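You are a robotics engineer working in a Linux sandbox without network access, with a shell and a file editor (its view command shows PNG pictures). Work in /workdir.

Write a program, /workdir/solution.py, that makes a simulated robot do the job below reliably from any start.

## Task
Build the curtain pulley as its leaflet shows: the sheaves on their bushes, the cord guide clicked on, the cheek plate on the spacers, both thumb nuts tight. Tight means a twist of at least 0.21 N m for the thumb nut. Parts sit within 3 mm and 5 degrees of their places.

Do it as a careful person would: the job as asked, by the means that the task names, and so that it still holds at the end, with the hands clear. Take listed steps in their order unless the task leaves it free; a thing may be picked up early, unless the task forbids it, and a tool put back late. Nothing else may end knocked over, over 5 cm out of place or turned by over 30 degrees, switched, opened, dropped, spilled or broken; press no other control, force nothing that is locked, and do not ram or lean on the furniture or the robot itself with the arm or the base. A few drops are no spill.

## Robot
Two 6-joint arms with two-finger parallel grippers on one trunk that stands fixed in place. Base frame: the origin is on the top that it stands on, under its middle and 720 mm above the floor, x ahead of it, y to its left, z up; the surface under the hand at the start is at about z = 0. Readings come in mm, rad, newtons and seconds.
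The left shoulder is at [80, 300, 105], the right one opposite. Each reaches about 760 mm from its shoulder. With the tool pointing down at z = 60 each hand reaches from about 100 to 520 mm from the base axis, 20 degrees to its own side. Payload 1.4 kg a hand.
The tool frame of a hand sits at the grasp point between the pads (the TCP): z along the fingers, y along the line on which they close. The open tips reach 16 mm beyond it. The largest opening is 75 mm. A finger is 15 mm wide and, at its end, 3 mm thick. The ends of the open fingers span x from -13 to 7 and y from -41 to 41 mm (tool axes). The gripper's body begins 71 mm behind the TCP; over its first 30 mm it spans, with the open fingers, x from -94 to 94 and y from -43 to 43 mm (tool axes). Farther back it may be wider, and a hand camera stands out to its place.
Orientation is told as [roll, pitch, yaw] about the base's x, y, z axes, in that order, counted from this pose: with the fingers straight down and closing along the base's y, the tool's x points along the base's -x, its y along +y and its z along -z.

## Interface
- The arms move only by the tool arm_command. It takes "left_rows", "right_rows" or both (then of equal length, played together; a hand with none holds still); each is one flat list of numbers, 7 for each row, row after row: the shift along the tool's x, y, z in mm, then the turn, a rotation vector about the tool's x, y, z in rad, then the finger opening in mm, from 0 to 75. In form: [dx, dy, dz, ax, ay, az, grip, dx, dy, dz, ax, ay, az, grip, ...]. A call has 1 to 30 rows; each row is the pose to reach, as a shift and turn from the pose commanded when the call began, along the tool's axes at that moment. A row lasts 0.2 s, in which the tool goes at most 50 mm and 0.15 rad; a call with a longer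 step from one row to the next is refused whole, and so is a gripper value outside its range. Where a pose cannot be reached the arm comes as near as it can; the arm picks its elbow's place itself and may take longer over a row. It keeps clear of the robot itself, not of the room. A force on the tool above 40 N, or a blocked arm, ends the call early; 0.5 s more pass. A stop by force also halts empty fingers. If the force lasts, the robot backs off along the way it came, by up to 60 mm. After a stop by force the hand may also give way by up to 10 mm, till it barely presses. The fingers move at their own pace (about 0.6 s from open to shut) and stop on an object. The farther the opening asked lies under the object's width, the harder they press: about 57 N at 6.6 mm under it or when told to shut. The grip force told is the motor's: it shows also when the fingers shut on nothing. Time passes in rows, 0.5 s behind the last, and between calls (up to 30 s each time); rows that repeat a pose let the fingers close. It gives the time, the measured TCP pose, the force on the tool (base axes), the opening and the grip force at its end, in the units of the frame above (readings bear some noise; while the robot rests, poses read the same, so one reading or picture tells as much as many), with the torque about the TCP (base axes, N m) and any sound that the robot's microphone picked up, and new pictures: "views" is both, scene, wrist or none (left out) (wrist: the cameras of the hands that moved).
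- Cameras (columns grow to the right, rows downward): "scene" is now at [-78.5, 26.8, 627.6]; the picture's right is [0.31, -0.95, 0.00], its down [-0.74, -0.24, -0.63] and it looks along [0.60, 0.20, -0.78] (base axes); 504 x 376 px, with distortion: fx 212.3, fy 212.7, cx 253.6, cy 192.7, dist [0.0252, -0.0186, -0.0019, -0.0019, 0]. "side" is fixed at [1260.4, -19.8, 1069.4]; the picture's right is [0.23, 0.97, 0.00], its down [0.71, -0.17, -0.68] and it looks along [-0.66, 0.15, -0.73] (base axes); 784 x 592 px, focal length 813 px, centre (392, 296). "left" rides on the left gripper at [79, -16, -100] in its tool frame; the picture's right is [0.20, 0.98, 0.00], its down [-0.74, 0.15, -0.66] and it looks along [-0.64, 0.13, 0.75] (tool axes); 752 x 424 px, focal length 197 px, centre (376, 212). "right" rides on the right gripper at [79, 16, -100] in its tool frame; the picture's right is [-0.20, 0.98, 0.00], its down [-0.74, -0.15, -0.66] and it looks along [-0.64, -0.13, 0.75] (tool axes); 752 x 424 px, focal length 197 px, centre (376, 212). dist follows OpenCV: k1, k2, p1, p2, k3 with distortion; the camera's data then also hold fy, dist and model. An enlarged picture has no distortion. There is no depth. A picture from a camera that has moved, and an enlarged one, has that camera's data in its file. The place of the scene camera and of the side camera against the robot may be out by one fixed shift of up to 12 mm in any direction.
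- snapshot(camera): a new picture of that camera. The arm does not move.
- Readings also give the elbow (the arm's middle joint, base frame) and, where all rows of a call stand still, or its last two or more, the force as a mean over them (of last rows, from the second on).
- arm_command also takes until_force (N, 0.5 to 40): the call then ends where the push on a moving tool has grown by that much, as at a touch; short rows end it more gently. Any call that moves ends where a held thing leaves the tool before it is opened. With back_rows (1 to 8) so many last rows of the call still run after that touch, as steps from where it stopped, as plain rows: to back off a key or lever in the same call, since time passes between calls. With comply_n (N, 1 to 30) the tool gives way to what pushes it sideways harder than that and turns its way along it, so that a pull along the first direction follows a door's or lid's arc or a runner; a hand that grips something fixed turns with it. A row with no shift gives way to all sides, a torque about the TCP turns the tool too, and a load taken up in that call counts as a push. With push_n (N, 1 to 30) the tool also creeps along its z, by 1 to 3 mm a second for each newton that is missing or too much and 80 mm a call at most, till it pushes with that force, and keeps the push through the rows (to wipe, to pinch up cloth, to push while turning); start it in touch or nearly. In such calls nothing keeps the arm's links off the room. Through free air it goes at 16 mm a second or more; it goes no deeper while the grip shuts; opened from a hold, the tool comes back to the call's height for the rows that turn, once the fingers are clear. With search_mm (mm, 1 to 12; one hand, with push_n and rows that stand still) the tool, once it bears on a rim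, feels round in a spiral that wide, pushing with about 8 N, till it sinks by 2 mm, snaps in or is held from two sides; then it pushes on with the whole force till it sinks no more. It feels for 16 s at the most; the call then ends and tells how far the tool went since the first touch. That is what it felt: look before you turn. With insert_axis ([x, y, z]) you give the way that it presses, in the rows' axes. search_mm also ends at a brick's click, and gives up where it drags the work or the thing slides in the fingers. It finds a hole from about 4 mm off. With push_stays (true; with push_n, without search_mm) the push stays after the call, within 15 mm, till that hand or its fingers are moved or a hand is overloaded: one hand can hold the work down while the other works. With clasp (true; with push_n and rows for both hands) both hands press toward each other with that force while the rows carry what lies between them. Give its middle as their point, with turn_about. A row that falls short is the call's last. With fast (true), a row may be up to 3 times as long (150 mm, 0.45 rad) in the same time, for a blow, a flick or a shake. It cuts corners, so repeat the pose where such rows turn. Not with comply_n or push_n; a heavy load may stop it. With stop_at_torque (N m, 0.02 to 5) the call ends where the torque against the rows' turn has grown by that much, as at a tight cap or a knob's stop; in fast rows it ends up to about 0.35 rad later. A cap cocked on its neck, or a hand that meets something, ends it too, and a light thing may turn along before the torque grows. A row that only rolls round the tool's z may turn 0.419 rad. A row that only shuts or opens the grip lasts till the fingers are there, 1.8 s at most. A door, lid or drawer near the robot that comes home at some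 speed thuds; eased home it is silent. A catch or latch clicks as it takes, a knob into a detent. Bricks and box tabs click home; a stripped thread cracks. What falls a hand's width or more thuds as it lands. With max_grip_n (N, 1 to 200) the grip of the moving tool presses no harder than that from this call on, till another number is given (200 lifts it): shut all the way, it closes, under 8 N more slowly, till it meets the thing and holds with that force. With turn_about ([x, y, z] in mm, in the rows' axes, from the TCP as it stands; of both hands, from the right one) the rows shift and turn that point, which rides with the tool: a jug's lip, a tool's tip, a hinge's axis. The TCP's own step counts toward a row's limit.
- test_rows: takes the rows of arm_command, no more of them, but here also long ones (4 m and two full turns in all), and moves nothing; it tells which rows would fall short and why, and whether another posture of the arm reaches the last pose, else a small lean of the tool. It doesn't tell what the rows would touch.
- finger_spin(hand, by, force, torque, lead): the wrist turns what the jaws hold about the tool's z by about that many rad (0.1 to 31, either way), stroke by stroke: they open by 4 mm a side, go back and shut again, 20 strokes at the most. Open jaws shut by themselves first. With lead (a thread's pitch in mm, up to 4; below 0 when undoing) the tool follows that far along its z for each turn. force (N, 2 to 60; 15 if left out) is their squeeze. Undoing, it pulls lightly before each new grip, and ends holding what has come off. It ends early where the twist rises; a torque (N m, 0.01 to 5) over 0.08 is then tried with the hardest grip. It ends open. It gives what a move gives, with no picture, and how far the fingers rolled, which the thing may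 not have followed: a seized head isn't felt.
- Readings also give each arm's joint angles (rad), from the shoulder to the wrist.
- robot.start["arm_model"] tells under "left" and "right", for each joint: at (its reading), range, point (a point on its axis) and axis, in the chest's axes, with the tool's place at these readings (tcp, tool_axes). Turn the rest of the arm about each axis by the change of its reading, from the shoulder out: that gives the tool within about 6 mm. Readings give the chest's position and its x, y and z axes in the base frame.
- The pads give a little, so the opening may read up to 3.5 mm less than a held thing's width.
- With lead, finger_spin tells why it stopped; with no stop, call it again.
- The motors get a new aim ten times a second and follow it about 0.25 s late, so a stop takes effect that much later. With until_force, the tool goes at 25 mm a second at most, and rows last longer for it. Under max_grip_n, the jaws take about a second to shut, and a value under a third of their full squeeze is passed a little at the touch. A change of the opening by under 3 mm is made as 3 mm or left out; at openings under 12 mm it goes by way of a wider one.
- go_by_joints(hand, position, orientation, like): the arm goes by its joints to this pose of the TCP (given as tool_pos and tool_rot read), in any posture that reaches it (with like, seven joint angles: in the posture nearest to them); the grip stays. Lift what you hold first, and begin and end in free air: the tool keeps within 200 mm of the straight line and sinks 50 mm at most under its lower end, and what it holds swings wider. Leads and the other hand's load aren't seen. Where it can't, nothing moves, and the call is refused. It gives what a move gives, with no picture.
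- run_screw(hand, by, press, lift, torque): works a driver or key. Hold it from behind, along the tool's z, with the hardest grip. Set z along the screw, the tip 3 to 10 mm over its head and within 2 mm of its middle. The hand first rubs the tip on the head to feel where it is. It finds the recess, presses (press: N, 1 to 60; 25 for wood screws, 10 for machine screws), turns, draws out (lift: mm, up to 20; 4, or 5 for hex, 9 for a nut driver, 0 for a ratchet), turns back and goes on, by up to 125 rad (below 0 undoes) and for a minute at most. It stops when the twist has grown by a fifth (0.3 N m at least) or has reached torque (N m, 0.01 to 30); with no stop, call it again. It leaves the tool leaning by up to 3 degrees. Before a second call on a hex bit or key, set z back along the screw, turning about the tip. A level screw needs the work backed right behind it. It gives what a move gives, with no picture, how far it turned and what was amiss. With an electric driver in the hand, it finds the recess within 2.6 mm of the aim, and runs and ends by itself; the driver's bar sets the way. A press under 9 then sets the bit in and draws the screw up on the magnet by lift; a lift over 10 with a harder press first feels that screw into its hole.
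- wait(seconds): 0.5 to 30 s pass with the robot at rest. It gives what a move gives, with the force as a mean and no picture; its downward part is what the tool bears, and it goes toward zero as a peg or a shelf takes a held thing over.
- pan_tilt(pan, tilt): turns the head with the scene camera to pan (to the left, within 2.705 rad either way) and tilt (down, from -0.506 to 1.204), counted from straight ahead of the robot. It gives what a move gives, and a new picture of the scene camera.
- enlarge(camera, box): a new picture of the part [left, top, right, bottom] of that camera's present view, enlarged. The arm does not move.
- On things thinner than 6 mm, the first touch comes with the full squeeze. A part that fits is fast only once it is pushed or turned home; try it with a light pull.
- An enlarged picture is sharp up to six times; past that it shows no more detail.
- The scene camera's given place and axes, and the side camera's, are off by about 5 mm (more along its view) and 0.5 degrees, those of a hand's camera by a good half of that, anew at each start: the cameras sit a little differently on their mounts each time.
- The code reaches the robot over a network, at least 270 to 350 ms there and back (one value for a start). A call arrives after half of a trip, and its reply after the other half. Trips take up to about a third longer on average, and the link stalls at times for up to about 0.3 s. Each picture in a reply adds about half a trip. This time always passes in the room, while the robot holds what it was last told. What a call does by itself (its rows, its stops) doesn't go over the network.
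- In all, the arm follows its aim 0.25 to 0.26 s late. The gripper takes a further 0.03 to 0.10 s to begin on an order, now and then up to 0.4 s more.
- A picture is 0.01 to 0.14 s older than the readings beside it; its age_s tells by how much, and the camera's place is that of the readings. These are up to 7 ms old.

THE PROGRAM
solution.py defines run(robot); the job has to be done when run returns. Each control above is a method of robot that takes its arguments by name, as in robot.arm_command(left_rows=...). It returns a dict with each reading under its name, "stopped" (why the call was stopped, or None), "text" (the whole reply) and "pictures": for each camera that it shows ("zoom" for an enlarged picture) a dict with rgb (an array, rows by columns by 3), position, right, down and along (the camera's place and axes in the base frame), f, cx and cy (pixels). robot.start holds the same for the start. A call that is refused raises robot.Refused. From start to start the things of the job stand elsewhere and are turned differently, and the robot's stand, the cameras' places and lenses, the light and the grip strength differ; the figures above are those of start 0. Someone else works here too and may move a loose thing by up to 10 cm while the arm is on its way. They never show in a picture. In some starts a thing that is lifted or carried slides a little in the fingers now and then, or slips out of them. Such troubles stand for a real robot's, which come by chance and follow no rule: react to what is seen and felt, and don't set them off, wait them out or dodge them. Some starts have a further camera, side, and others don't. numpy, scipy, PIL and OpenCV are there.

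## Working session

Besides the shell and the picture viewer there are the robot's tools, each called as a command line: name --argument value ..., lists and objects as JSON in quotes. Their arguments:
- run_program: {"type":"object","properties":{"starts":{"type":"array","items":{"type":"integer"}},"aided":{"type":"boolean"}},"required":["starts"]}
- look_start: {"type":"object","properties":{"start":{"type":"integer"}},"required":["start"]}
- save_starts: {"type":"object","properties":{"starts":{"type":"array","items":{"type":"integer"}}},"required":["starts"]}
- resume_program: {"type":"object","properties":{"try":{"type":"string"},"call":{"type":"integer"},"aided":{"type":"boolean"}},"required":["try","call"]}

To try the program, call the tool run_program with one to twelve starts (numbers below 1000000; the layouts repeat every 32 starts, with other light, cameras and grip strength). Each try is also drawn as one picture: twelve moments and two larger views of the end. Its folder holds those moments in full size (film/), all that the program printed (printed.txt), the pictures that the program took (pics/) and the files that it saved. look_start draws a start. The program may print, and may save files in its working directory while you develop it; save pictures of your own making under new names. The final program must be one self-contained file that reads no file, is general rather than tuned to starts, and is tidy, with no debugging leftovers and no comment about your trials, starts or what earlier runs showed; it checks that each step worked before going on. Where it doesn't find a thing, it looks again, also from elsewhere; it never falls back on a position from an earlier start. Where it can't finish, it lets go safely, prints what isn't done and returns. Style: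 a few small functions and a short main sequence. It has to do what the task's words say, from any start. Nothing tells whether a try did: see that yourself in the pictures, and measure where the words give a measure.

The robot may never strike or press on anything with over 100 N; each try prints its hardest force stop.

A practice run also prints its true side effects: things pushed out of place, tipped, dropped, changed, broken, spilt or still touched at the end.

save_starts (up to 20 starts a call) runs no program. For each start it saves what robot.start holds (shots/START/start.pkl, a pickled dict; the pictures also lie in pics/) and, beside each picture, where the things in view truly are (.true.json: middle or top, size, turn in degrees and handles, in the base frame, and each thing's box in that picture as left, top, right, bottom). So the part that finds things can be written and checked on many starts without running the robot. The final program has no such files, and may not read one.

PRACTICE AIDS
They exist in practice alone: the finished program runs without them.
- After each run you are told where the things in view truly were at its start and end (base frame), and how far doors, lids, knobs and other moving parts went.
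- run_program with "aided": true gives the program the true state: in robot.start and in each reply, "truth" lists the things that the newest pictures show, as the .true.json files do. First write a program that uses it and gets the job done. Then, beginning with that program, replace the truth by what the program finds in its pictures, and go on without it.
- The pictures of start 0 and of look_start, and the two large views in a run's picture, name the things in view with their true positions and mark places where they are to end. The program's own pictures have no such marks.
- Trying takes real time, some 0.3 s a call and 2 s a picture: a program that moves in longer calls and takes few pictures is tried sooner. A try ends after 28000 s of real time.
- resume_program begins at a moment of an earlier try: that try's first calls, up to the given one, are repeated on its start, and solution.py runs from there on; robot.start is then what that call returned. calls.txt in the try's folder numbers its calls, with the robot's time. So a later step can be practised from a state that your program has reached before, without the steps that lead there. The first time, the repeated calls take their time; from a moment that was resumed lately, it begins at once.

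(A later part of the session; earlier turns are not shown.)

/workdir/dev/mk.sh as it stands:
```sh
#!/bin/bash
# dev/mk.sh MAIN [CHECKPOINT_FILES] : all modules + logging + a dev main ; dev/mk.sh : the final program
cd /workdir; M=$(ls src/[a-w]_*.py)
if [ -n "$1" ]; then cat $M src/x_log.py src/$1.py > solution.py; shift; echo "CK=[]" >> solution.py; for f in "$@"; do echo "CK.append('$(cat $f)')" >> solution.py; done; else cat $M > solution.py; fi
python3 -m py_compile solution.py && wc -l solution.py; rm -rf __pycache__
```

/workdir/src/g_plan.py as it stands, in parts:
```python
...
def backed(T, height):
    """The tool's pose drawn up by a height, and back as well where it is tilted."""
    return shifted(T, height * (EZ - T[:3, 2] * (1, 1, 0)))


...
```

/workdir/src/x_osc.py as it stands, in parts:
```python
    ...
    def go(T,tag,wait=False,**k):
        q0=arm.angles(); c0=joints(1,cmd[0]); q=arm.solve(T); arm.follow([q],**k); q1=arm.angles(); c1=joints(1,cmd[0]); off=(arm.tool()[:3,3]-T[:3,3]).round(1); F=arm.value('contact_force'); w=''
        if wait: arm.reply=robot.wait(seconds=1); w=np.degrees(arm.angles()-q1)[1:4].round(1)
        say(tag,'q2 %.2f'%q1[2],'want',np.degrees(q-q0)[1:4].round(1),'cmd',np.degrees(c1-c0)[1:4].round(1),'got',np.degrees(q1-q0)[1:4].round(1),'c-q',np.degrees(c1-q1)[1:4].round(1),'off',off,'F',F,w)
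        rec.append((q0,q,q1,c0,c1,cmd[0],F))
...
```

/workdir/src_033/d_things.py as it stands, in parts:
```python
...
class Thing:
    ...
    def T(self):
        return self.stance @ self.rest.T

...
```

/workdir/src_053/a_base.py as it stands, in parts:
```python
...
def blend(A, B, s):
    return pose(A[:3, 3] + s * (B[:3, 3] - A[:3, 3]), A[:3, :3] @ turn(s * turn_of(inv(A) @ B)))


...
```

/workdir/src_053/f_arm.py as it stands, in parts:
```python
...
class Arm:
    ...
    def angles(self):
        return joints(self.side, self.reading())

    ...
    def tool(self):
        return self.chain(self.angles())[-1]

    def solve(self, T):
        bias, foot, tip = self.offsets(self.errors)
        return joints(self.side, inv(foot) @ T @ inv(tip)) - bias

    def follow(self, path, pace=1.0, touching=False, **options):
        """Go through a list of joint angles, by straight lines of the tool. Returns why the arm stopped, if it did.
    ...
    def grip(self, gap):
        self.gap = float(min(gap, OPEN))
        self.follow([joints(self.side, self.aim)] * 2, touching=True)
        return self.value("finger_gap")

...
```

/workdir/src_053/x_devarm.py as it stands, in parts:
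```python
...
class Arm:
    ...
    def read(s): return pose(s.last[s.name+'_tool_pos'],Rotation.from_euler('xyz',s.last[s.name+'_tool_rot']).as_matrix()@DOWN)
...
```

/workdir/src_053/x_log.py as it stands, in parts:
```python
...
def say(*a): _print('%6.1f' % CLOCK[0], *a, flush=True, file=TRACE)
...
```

```bash
cd /workdir; cut -c1-200 runs/058_start73/trace.txt; cat runs/058_start73/printed.txt
```

```text
 627.8    STOPPED stopped in row 1 (left hand): the force on the tool changed by as much
 627.8 reset stopped in row 1 (left hand): the force on the tool changed by as much as was asked; the commanded pose now lies on the row's line, as far along as the tool got
 629.0 h60 q2 1.03 want [ 3.2 -2.7 -0.3] cmd [ 3.2 -2.7 -0.3] got [ 2.5 -2.3  0. ] c-q [ 0.6 -0.4 -0.3] off [-2.2  0.1  3. ] F [4.  1.2 0.7] 
 630.0 h35 q2 0.88 want [ 8.3 -8.8  0.3] cmd [ 8.4 -9.1  0.5] got [ 8.1 -8.5  0.5] c-q [ 1.  -1.  -0.3] off [-1.8  2.  -0.4] F [-5.2 -0.4 -0.7] 
 631.0 h22 q2 0.74 want [ 4.8 -6.1  1. ] cmd [ 5.  -6.4  1.2] got [ 5.4 -8.   2.1] c-q [ 0.6  0.6 -1.1] off [2.2 0.4 4.7] F [1.4 0.1 0.6] 
 632.0 h22 q2 0.79 want [-0.6  1.9 -1. ] cmd [-0.5  1.8 -1. ] got [-0.4  2.4 -1.8] c-q [ 0.5 -0.  -0.4] off [ 0.2  0.5 -3.1] F [6.3 2.1 0.8] 
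 633.0 h8 q2 0.63 want [ 5.8 -8.9  3.1] cmd [ 5.9 -9.   3.2] got [ 6.8 -9.2  4.2] c-q [-0.4  0.2 -1.4] off [ -2.3  -2.5 -12.7] F [-1.7 -0.3  0. ] 
 634.0 h0 q2 0.56 want [ 3.5 -6.7  1.5] cmd [ 3.5 -6.7  1.5] got [ 1.4 -3.5 -1.4] c-q [ 1.6 -3.1  1.5] off [1.6 0.1 9.4] F [-2.3 -0.1  0.4] 
 635.0 h0 q2 0.51 want [ 2.1 -3.2  2.9] cmd [ 2.5 -4.1  3.3] got [ 2.1 -3.2  3. ] c-q [ 2.  -4.   1.9] off [-0.7  0.5 -1.4] F [6.7 1.9 0. ] 
 636.0 h0 q2 0.47 want [-0.  -0.1 -0.1] cmd [-0.  -0.1 -0.1] got [ 1.6 -2.5  1.8] c-q [ 0.3 -1.6  0. ] off [-0.9 -0.4 -7.9] F [5.6 1.5 0. ] 
 640.6 h60 q2 1.02 want [-24.4  32.   -8.7] cmd [-25.2  33.8  -9.7] got [-24.2  31.6  -9.2] c-q [-0.7  0.6 -0.5] off [1.8 2.3 2.3] F [ 0.   0.6 -0.7] 
 643.0 h35 q2 0.92 want [ 7.5 -8.   1.2] cmd [ 7.4 -7.9  1.2] got [ 5.8 -5.8  0.3] c-q [ 0.9 -1.5  0.4] off [-3.1 -1.8  5.5] F [-5.7 -1.7 -0.9] 
 645.0 h22 q2 0.76 want [ 6.3 -8.   2.1] cmd [ 6.5 -8.5  2.4] got [ 6.6 -8.6  2.3] c-q [ 0.8 -1.4  0.5] off [0.8 1.2 0.3] F [4.5 2.  0.4] 
 646.0 h22 q2 0.78 want [-0.3  0.7 -0.2] cmd [-0.4  0.7 -0.2] got [-0.2  1.  -0.6] c-q [ 0.6 -1.7  0.9] off [ 0.1 -0.2 -3.5] F [ 0.6  1.7 -0.1] 
 647.6 h8 q2 0.60 want [ 5.8 -8.7  2.8] cmd [ 6.1 -9.4  3.2] got [  5.9 -10.3   3.8] c-q [ 0.8 -0.9  0.4] off [1.5 0.9 8. ] F [4.8 0.5 0.9] 
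 649.2 h0 q2 0.51 want [ 4.3 -5.4  1.6] cmd [ 4.5 -5.8  1.8] got [ 4.5 -5.1  2.1] c-q [ 0.8 -1.6  0.1] off [-2.  -1.7 -6.8] F [ 4.6  2.2 -0.2] 
 650.4 h0 q2 0.48 want [-0.2 -0.3 -0.5] cmd [-0.2 -0.3 -0.5] got [ 0.4 -1.7  0.1] c-q [ 0.2 -0.2 -0.6] off [0.7 1.2 1.1] F [ 6.1  1.5 -0.8] 
 651.5 h0 q2 0.54 want [-0.6  1.4 -0.6] cmd [-0.6  1.4 -0.6] got [-1.1  3.1 -1.6] c-q [ 0.7 -1.9  0.4] off [-1.  -0.7 -3.7] F [-2.5 -0.2 -0.6] 
 654.5 h60 q2 1.02 want [-22.2  27.8  -5.9] cmd [-22.9  29.5  -6.7] got [-23.2  27.9  -7.7] c-q [ 1.  -0.3  1.4] off [ 4.2  1.9 17.3] F [1.8 0.6 0.1] [-0.4  1.3  0.8]
 657.3 h35 q2 0.84 want [ 9.  -9.7  1.7] cmd [  9.2 -10.2   2. ] got [ 10.1 -11.6   3.4] c-q [ 0.5 -0.1 -0.8] off [ 1.1 -1.  -2.9] F [-3.7 -1.5 -0.4] [-0.1 -0.  -0. ]
 660.2 h22 q2 0.77 want [ 3.7 -3.9 -0.4] cmd [ 3.7 -4.  -0.3] got [ 3.8 -3.9 -0.1] c-q [ 0.6 -0.2 -1. ] off [-1.   0.8 -1.7] F [-5.1 -1.2  0.4] [-0.1  0.1 -0.3]
 663.0 h22 q2 0.77 want [ 0.  -0.  -0.1] cmd [-0.  -0.  -0.1] got [ 0.1 -0.2  0.2] c-q [ 0.6 -0.1 -1. ] off [-0.3 -0.3 -0.7] F [-0.6 -1.2  0.6] [0. 0. 0.]
 665.8 h8 q2 0.64 want [ 5.9 -8.2  2.1] cmd [ 6.  -8.6  2.3] got [ 5.8 -7.6  2. ] c-q [ 0.9 -1.2 -0.7] off [-1.  -0.9 -3.2] F [ 0.2 -0.6  0.9] [-0.1  0.2 -0.5]
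 668.7 h0 q2 0.47 want [ 4.7 -7.8  3.2] cmd [ 5.1 -8.8  3.7] got [ 6.7 -9.7  4.8] c-q [-0.6 -0.4 -1.3] off [ -1.7  -0.4 -15.2] F [ 6.7  0.7 -0.7] [ 0.9 -0.4 -0.2]
 671.7 h0 q2 0.54 want [-3.   2.3 -1.4] cmd [-3.3  2.8 -1.7] got [-5.3  4.1 -3. ] c-q [ 0.5 -1.2  0.2] off [ 2.3 -1.  20. ] F [ 2.   1.8 -0.2] [ 0.1 -0.3  0.2]
 674.5 h0 q2 0.56 want [ 2.2 -1.5  1.4] cmd [ 2.3 -1.7  1.5] got [ 0.2  1.5 -1. ] c-q [ 2.4 -4.2  2.6] off [ 1.  -0.5  8.2] F [5.2 1.9 0.7] [0.2 0.3 0.3]
 680.7 h60 q2 1.00 want [-21.   26.2  -4.7] cmd [-22.3  29.1  -6.2] got [-20.   25.   -4.2] c-q [-0.1 -0.5  0.3] off [ 1.4  2.9 -3.3] F [-0.2 -0.4 -0.8] [ 0. -0. -0.]
 684.7 h35 q2 0.88 want [ 6.7 -7.2  0.2] cmd [ 6.7 -7.2  0.3] got [ 6.1 -7.3  1.1] c-q [ 0.4 -0.4 -0.6] off [-2.1 -0.2  4. ] F [-1.8  0.4  0.2] [ 0.  -0.1  0.1]
 688.3 h22 q2 0.78 want [ 5.1 -5.6  0.2] cmd [ 5.3 -5.9  0.4] got [ 4.9 -5.3  0.1] c-q [ 0.8 -1.  -0.4] off [-0.3 -0.5  1.1] F [0.5 0.2 0.4] [-0.1  0.2 -0.2]
 691.1 h22 q2 0.77 want [ 0.4 -0.5  0.3] cmd [ 0.4 -0.5  0.3] got [ 0.6 -0.8  0.2] c-q [ 0.8 -0.9 -0.2] off [0.9 0.2 0.4] F [-2.1 -1.3  0.4] [ 0.1 -0.1  0.1]
 694.8 h8 q2 0.64 want [ 5.7 -7.9  2.4] cmd [ 6.  -8.4  2.7] got [ 5.1 -7.2  2.3] c-q [ 1.5 -2.   0.2] off [-0.9 -0.5  1.7] F [2.  0.7 0.4] [-0.1  0.2 -0.1]
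 698.0 h0 q2 0.47 want [ 5.1 -8.   2.8] cmd [ 6.  -9.7  3.7] got [  6.8 -10.2   4.9] c-q [ 0.7 -1.8 -0.9] off [ -2.   -0.6 -10.5] F [-2.  -0.9  1.2] [ 0.1  0.  -0.8]
 701.0 h0 q2 0.51 want [-1.8  2.2 -1.3] cmd [-2.   2.7 -1.5] got [-2.4  2.4 -2.3] c-q [ 1.  -1.6  0.7] off [2.4 1.4 8.7] F [ 2.1  0.4 -0.2] [0.2 0.3 0.2]
 703.8 h0 q2 0.52 want [ 0.4 -0.5  0.9] cmd [ 0.4 -0.6  0.9] got [-0.4  0.4  0.1] c-q [ 1.7 -2.8  1.4] off [ 0.7 -0.1  5.8] F [-2.2 -1.2 -0.4] [0. 0. 0.]
```

```bash
cd /workdir; python3 - <<'EOF'
s=open('src/x_osc.py').read(); i=s.index("    rec=[]")
s=s[:i]+'''    def go(T,still=0,gain=1,**k):
        arm.follow([arm.solve(blend(arm.tool(),T,gain))]*(1+still),**k); return (arm.tool()[:3,3]-T[:3,3])
    def series(tag,**k):
        for rep in range(4):
            o=[go(backed(T0,22),**dict(k,gain=1)) for _ in range(2)]
            o+=[go(backed(T0,8),**dict(k,gain=1)),go(T0,**dict(k,gain=1))]+[go(T0,**k) for _ in range(4)]
            for _ in range(2): arm.grip(36); o.append(arm.tool()[:3,3]-T0[:3,3])
            o=np.array(o); say(tag,'z',o[:,2].round(0),'x',o[3:,0].round(0),'q2 %.2f'%arm.angles()[2])
    series('plain'); series('still',still=5); series('half',gain=.5); series('both',gain=.5,still=5,pace=.1)
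    def steps(n):
        for rep in range(4):
            go(backed(T0,22)); go(backed(T0,22)); o=[]
            for h in np.linspace(22,0,n)[1:]: o.append(go(backed(T0,h),gain=.7))
            o+=[go(T0,gain=.5) for _ in range(3)]; say('steps',np.array(o)[:,2].round(0))
    steps(8)
'''
open('src/x_osc.py','w').write(s)
EOF
dev/mk.sh x_osc runs/054_start73/ck_350_spacer.txt
```

```text
1768 solution.py
```

resume_program --try "054_start73" --call 350

```text
start 73: the program ran to its end; ended at 924 s after 214 calls; force stops 0; side effects: none; picture: runs/059_start73/film.png
truly, at the start (base frame, mm): bronze bush middle [293.0, -10.0, 12.0], turned -24.0 degrees; red sheave wheel middle [95.0, 62.0, 9.0], turned 63.0 degrees; spacer sleeve middle [438.0, 406.0, 12.0], turned -173.0 degrees; bronze bush middle [203.0, 278.0, 12.0], turned 45.0 degrees; white sheave wheel middle [306.0, 368.0, 9.0], turned -144.0 degrees; spacer sleeve middle [744.0, 159.0, 12.0], turned -18.0 degrees; cheek plate middle [612.0, 303.0, 19.0], turned -113.0 degrees; thumb nut middle [470.0, 81.0, 9.0], turned -149.0 degrees; thumb nut middle [111.0, 180.0, 9.0], turned 122.0 degrees; cord guide middle [246.0, 195.0, 9.0], turned -147.0 degrees; pulley frame middle [374.0, 149.0, 29.0], turned -135.0 degrees; batten rest middle [612.0, 303.0, 8.0], turned -113.0 degrees; curtain pulley leaflet middle [597.0, -42.0, 133.0], turned -134.0 degrees; pinspot leaflet middle [832.0, -309.0, 133.0], turned 45.0 degrees
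truly, at the end (base frame, mm): bronze bush middle [404.0, 177.0, 20.0], turned 5.0 degrees; red sheave wheel middle [405.0, 177.0, 20.0], turned 170.0 degrees; spacer sleeve middle [440.0, 213.0, 20.0], turned -164.0 degrees; bronze bush middle [346.0, 119.0, 20.0], turned -31.0 degrees; white sheave wheel middle [347.0, 119.0, 20.0], turned -160.0 degrees; spacer sleeve middle [744.0, 159.0, 12.0], turned -18.0 degrees; cheek plate middle [612.0, 303.0, 19.0], turned -113.0 degrees; thumb nut middle [470.0, 81.0, 9.0], turned -149.0 degrees; thumb nut middle [111.0, 180.0, 9.0], turned 122.0 degrees; cord guide middle [246.0, 195.0, 9.0], turned -147.0 degrees; batten rest middle [612.0, 303.0, 8.0], turned -113.0 degrees
```

```bash
cd /workdir; cut -c1-200 runs/059_start73/trace.txt; cat runs/059_start73/printed.txt
```

```text
 627.8    STOPPED stopped in row 1 (left hand): the force on the tool changed by as much
 627.8 reset stopped in row 1 (left hand): the force on the tool changed by as much as was asked; the commanded pose now lies on the row's line, as far along as the tool got
 638.7 plain z [ -3.   1.  -3.  -4.  17.  -3. -11.   3.   6.   6.] x [ 0.  4. -2. -4.  1.  2.  2.] q2 0.50
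 649.5 plain z [ 10. -18.   8.  -8.  11.  -5.  15. -11. -13. -13.] x [-2.  2.  0.  3. -2. -3. -3.] q2 0.53
 660.5 plain z [ 24. -23.   6. -11.   5.   4.  -7.  -6.   0.   0.] x [-3.  1.  1. -3. -0. -0.  0.] q2 0.49
 671.2 plain z [ 12. -10.   6. -10.   4.   4. -14.  22.  18.  18.] x [-1.  2.  1. -2.  4.  2.  2.] q2 0.56
 689.7 still z [  0.  -5.  -0. -20.  29. -17.  18. -23. -23. -23.] x [-3.  1. -2.  2. -1. -1. -1.] q2 0.41
 708.5 still z [ 17.  -8.   7. -21.  24.  -5.  -4.   5.   5.   5.] x [-2.  1.  1.  1. -2. -2. -2.] q2 0.58
 727.0 still z [  6. -10.   7. -14.   4.   0.   1.   1.   1.   1.] x [-3.  1. -0.  1.  0.  0.  0.] q2 0.51
 745.5 still z [  8.  -2.  -4. -18.  11.   4.  -8.  14.  14.  14.] x [-2.  0.  1. -1.  3.  3.  3.] q2 0.53
 756.1 half z [  4. -14.  -3.  19.   5.  -4.  -2.  -4.  -5.  -5.] x [ 4. -0.  0.  1. -1. -1. -1.] q2 0.52
 766.8 half z [ 17. -17.   3.  -7.   3.   3.   6.  -2.  -0.  -1.] x [ 0.  1.  0.  2. -1. -0. -0.] q2 0.50
 777.3 half z [  9. -15.   2.   8.  -9.  11.  -0.   0.   2.   2.] x [ 1. -1.  2. -1.  1.  1.  1.] q2 0.49
 787.9 half z [  3. -19.  12.  -3.  -1.   1.  -2. -12.  -5.  -5.] x [-0. -0.  0. -1. -2. -1. -1.] q2 0.46
 809.6 both z [ -4.  10.   8. -15.   2.   5.  -4.  -6.  -6.  -6.] x [-1.  2.  2. -1. -1. -1. -1.] q2 0.48
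 831.3 both z [-6.  5.  8. -4. -5. 13. -4. -1. -1. -1.] x [ 1.  1.  1. -1.  1.  1.  1.] q2 0.49
 852.8 both z [-11.   5.   8.   0.  -1.  -2.  -1.  -4.  -4.  -4.] x [-0. -0. -0.  1. -0. -0. -0.] q2 0.51
 874.2 both z [-4.  2. 10. -3. -4. -6. -0.  0.  0.  0.] x [ 1.  1. -1.  0.  0.  0.  0.] q2 0.49
 886.8 steps [ 5.  9.  3.  2.  1.  3.  1.  3. -8. -0.]
 899.4 steps [ 4.  4.  3.  1.  1.  2. -3. -1. -1. -3.]
 911.8 steps [ 1. 10.  5.  3.  2. -3. -8. -6.  6.  5.]
 924.1 steps [ 8. 10. -2.  3.  2. -1. -2. -0.  1. -4.]
```

```bash
cd /workdir && wc -l src/*.py && cat dev/mk.sh
```

```text
    65 src/a_base.py
    36 src/b_kin.py
   228 src/c_vision.py
    95 src/d_things.py
   163 src/e_find.py
   138 src/f_arm.py
   241 src/g_plan.py
   203 src/h_work.py
   361 src/i_hands.py
    67 src/w_main.py
    28 src/x_collect.py
    36 src/x_collect2.py
    21 src/x_collect3.py
    44 src/x_devarm.py
    10 src/x_far.py
    22 src/x_jit.py
   133 src/x_log.py
    21 src/x_main1.py
    32 src/x_main2.py
    36 src/x_osc.py
    19 src/x_probe.py
    21 src/x_stiff.py
    21 src/x_survey.py
    38 src/x_t1.py
    26 src/x_t2.py
    28 src/x_t3.py
    23 src/x_t4.py
  2156 total
#!/bin/bash
# dev/mk.sh MAIN [CHECKPOINT_FILES] : all modules + logging + a dev main ; dev/mk.sh : the final program
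cd /workdir; M=$(ls src/[a-w]_*.py)
if [ -n "$1" ]; then cat $M src/x_log.py src/$1.py > solution.py; shift; echo "CK=[]" >> solution.py; for f in "$@"; do echo "CK.append('$(cat $f)')" >> solution.py; done; else cat $M > solution.py; fi
python3 -m py_compile solution.py && wc -l solution.py; rm -rf __pycache__
```

```bash
cd /workdir && cat src/a_base.py src/b_kin.py src/f_arm.py
```

```text
import collections
import contextlib
import copy
import functools
import itertools

import cv2
import numpy as np
from scipy.optimize import least_squares
from scipy.spatial import ConvexHull
from scipy.spatial.transform import Rotation

EX, EY, EZ = np.eye(3)
DOWN = np.diag([-1.0, 1.0, -1.0])
RANDOM = np.random.default_rng(0)


def turn(vector):
    return cv2.Rodrigues(np.asarray(vector, float))[0]


def turn_of(matrix):
    return Rotation.from_matrix(matrix[:3, :3]).as_rotvec()


def pose(place=(0, 0, 0), axes=np.eye(3)):
    T = np.eye(4)
    T[:3, :3], T[:3, 3] = axes, place
    return T


def inv(T):
    return pose(-T[:3, :3].T @ T[:3, 3], T[:3, :3].T)


def apply(T, points):
    return np.asarray(points, float) @ T[:3, :3].T + T[:3, 3]


def shifted(T, shift):
    return pose(T[:3, 3] + shift, T[:3, :3])


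def norm(v):
    return np.linalg.norm(v, axis=-1)


def unit(v):
    return v / np.maximum(norm(v), 1e-9)[..., None]


def blend(A, B, s):
    return pose(A[:3, 3] + s * (B[:3, 3] - A[:3, 3]), A[:3, :3] @ turn(s * turn_of(inv(A) @ B)))


def yawed(angle, place=(0, 0, 0)):
    return pose(place, turn(EZ * angle))


def heading(T):
    return np.arctan2(T[1, 0], T[0, 0])


def levelled(T, z=0):
    return yawed(heading(T), (*T[:2, 3], z))


SHOULDER, UPPER, FORE, FORE_BEND, WRIST, HAND, CRANK = (20.0, 105.0), 264.0, 252.2, 0.240, 73.9, 166.4, 44.2
LIMITS = np.array([[-2.5, 2.5], [-1.53, 2.05], [0.3, 3.05], [-1.53, 1.53], [-1.53, 1.53], [-2.05, 2.05]])
AXES, STIFFNESS = (EZ, EY, EY, EY, EX, EZ), np.array([80, 80, 80, 20, 20, 20]) * 1000.0


def links(side, q):
    """Poses of the six links and, last, of the tool, for joint angles in this program's own convention."""
    steps = [((60, 300 * side, 0), EZ * q[0]), ((SHOULDER[0], 0, SHOULDER[1]), EY * q[1]),
             ((0, 0, UPPER), EY * (q[2] - FORE_BEND)), ((0, 0, FORE), EY * (q[3] + FORE_BEND)),
             ((0, 0, WRIST), EX * q[4]), ((0, 0, 0), EZ * q[5]), ((CRANK, 0, HAND), (0, 0, 0))]
    chain = [np.eye(4)]
    for place, vector in steps:
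        chain.append(chain[-1] @ pose(place, turn(vector)))
    return chain[1:]


def joints(side, T):
    """Joint angles that put the tool at T; beyond the arm's length, those of the stretched arm."""
    w = apply(T, (-CRANK, 0, -HAND)) - (60, 300 * side, 0)
    yaw = np.arctan2(w[1], w[0])
    R = turn(-EZ * yaw) @ T[:3, :3]
    pitch, lean = np.arctan2(R[0, 2], R[2, 2]) % (2 * np.pi), -np.arcsin(np.clip(R[1, 2], -1, 1))
    roll = np.arctan2(R[1, 0], R[1, 1])
    x, z = np.hypot(w[0], w[1]) - SHOULDER[0] - WRIST * np.sin(pitch), w[2] - SHOULDER[1] - WRIST * np.cos(pitch)
    cosine = (x * x + z * z - UPPER ** 2 - FORE ** 2) / (2 * UPPER * FORE)
    bend = np.arccos(np.clip(cosine, -1, 1))
    shoulder = np.arctan2(x, z) - np.arctan2(FORE * np.sin(bend), UPPER + FORE * np.cos(bend))
    return np.array([yaw, shoulder, bend + FORE_BEND, pitch - shoulder - bend - FORE_BEND, lean, roll])


def give(side, q, force):
    """How far the soft joints have to be told beyond q for the tool to push with a force."""
    *chain, tool = links(side, q)
    return np.array([L[:3, :3] @ axis @ np.cross(tool[:3, 3] - L[:3, 3], force) for L, axis in zip(chain, AXES)]) / STIFFNESS


OPEN = 75.0
DOUBT = 20.0  # mm of extra room that an arm keeps until its errors are known
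FINGER = np.array([(-62, -61, 28), (-12.9, -26.5, 7.8), (15.2, -7.7, 3.1)])  # z, back edge's x and thickness
FOOT = Shape(rods=[(0, 0, 45, 0, 120)])
ARM_BALLS = ([(1, 0, 0, z, 48) for z in np.linspace(40, UPPER, 6)]
             + [(2, -58 * s, 0, FORE - 238 * s, 46) for s in np.linspace(0, 1, 7)]
             + [(3, 0, 0, 70, 40), (3, -45, 0, 70, 40), (5, 0, 0, 35, 37), (5, 0, 0, 62, 37)]
             + [(6, x, y, -84, 20) for x in (-78, -55, -32, -10) for y in (-28, 0, 28)]
             + [(6, -89, y, -72, 6) for y in (-39, 0, 39)])


@functools.lru_cache(None)
def hand_shape(gap):
    """The gripper at an opening, in the tool's frame."""
    lines, hulls = [], [corners((-94, -45, -130), (6, 45, -62))]
    for flip in ((1, 1, 1), (1, -1, 1)):
        slices = [corners((back, 0, z), (5.6, thickness, z)) for z, back, thickness in FINGER]
        edges = [(5.2, 3.2, 14.4), (5.7, 7.75, -12.9), (5.9, 22.9, -49)], [(5.2, 0.2, 15.3), (-7.7, 0, 14), (-46, 0, -41)]
        lines += [(edge + EY * gap / 2) * flip for edge in edges]
        hulls += [(a + b + EY * gap / 2) * flip for a, b in zip(slices, slices[1:])]
    return Shape(lines=lines, hulls=hulls, step=0.5)


@functools.lru_cache(None)
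def body_balls(side, gap):
    """Balls that fill an arm, each as its link, its place on that link and its radius."""
    balls = ARM_BALLS + [(6, 79 - 16 * k, (3 * k - 16) * side, -100 - 5 * k, 10 if k else 15) for k in range(5)]
    for z in (13.7, 10, 5, -1, -8, -16, -26, -38, -52):
        back, r = np.interp(z, FINGER[:, 0], FINGER[:, 1]), np.interp(z, FINGER[:, 0], FINGER[:, 2]) / 2
        balls += [(6, x, s * (gap / 2 + r), z, r) for s in (-1, 1) for x in np.linspace(back + r, 5.6 - r, 4)]
    return np.array(balls)


@functools.lru_cache(None)
def link_shape(side, link):
    """A rough hull round one link of an arm."""
    balls = body_balls(side, OPEN) * (1, 1, 1, 1, 0.7)
    return Shape(hulls=[[p for _, *middle, r in balls[balls[:, 0] == link] for p in corners(middle - r, middle + r)]])


class Arm:
    """An arm with its hand camera. Poses are true ones: errors holds how they differ from the readings."""

    def __init__(self, robot, name):
        self.robot, self.name, self.side = robot, name, 1 if name == "left" else -1
        self.reply, self.lens = robot.start, View(robot.start["pictures"][name])
        self.told_mount = self.mount = inv(self.reading()) @ self.lens.told
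        self.errors, self.doubt, self.troubles = np.zeros(18), DOUBT, []
        self.aim, self.gap, self.load, self.heard = self.reading(), OPEN, None, ""

    def value(self, name):
        return np.array(self.reply[f"{self.name}_{name}"])

    def reading(self):
        return pose(self.value("tool_pos"), Rotation.from_euler("xyz", self.value("tool_rot")).as_matrix() @ DOWN)

    def angles(self):
        return joints(self.side, self.reading())

    def offsets(self, errors):
        """The errors as joint offsets, a move of the arm's foot and a move of the tool."""
        foot = pose((60, 300 * self.side, 0))
        return (errors[:6], foot @ pose(errors[6:9], turn(errors[9:12])) @ inv(foot),
                pose(errors[12:15], turn(errors[15:])))

    def chain(self, q, errors=None):
        bias, foot, tip = self.offsets(self.errors if errors is None else errors)
        chain = foot @ np.array(links(self.side, q + bias))
        chain[-1] = chain[-1] @ tip
        return chain

    def tool(self):
        return self.chain(self.angles())[-1]

    def solve(self, T):
        bias, foot, tip = self.offsets(self.errors)
        return joints(self.side, inv(foot) @ T @ inv(tip)) - bias

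    def follow(self, path, pace=1.0, touching=False, **options):
        """Go through a list of joint angles, by straight lines of the tool. Returns why the arm stopped, if it did.

        The way is counted from where the tool is, or with touching, from where it was last told to be, so that the
        soft arm pushes by as much as the goal lies beyond what it touches.
        """
        poses = [self.aim if touching else self.reading()]
        for q in path:
            A, B = poses[-1], links(self.side, q)[-1]
            count = int(max(norm(B[:3, 3] - A[:3, 3]) / 45, norm(turn_of(inv(A) @ B)) / 0.135) / pace) + 1
            poses += [blend(A, B, (k + 1) / count) for k in range(count)]
        for first in range(1, len(poses), 30):
            steps = [inv(poses[first - 1]) @ T for T in poses[first:first + 30]]
            rows = [float(x) for D in steps for x in (*D[:3, 3], *turn_of(D), self.gap)]
            self.reply = self.robot.arm_command(**{f"{self.name}_rows": rows}, **options)
            self.heard += self.reply["text"]
            if self.reply["stopped"]:
                self.aim = self.reading()
                return self.reply["stopped"]
        self.aim = poses[-1]
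        return None

    def push(self, *poses, force=0, pace=0.1, **options):
        """Go through poses in touch with something, and bear down with a force besides: one for all, or one for each."""
        path = zip(map(self.solve, poses), np.broadcast_to(force, len(poses)))
        return self.follow([q + give(self.side, q, -EZ * newtons) for q, newtons in path], pace, True, **options)

    def move(self, T, within=None, **options):
        """Move straight to a pose; with within, go on correcting until the tool is that near, or far out, nearly so."""
        coarse = max(1, (norm(T[:2, 3] - (60, 300 * self.side)) - 480) / 60)
        for _ in range(4):
            stopped = self.follow([self.solve(T)], **options)
            if stopped or within is None or norm(self.tool()[:3, 3] - T[:3, 3]) < within * coarse:
                break
        return stopped

    def grip(self, gap):
        self.gap = float(min(gap, OPEN))
        self.follow([joints(self.side, self.aim)] * 2, touching=True)
        return self.value("finger_gap")

    def hand(self):
        """The gripper's shape and pose as it hides things."""
        return hand_shape(round(float(self.value("finger_gap")), 1)), self.tool()

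    def body(self):
        """The shapes and poses of the whole arm as it hides things."""
        chain = self.chain(self.angles())
        return [(FOOT, chain[0])] + [(link_shape(self.side, link), chain[link]) for link in (1, 2, 3, 5, 6)]

    def look(self, place, radius):
        """An enlarged view from the hand's camera of a ball around a place."""
        self.lens.camera = self.tool() @ self.mount
        reach = radius * self.lens.f / norm(place - self.lens.camera[:3, 3])
        half = self.lens.size / 2 * np.clip(reach * 2 / self.lens.size[1], 1 / 6, 1)
        middle = np.clip(self.lens.project(place), half, self.lens.size - half)
        box = [int(a) for a in (*(middle - half), *(middle + half))]
        return View(self.robot.enlarge(camera=self.name, box=box)["pictures"]["zoom"], self.lens.camera)
```

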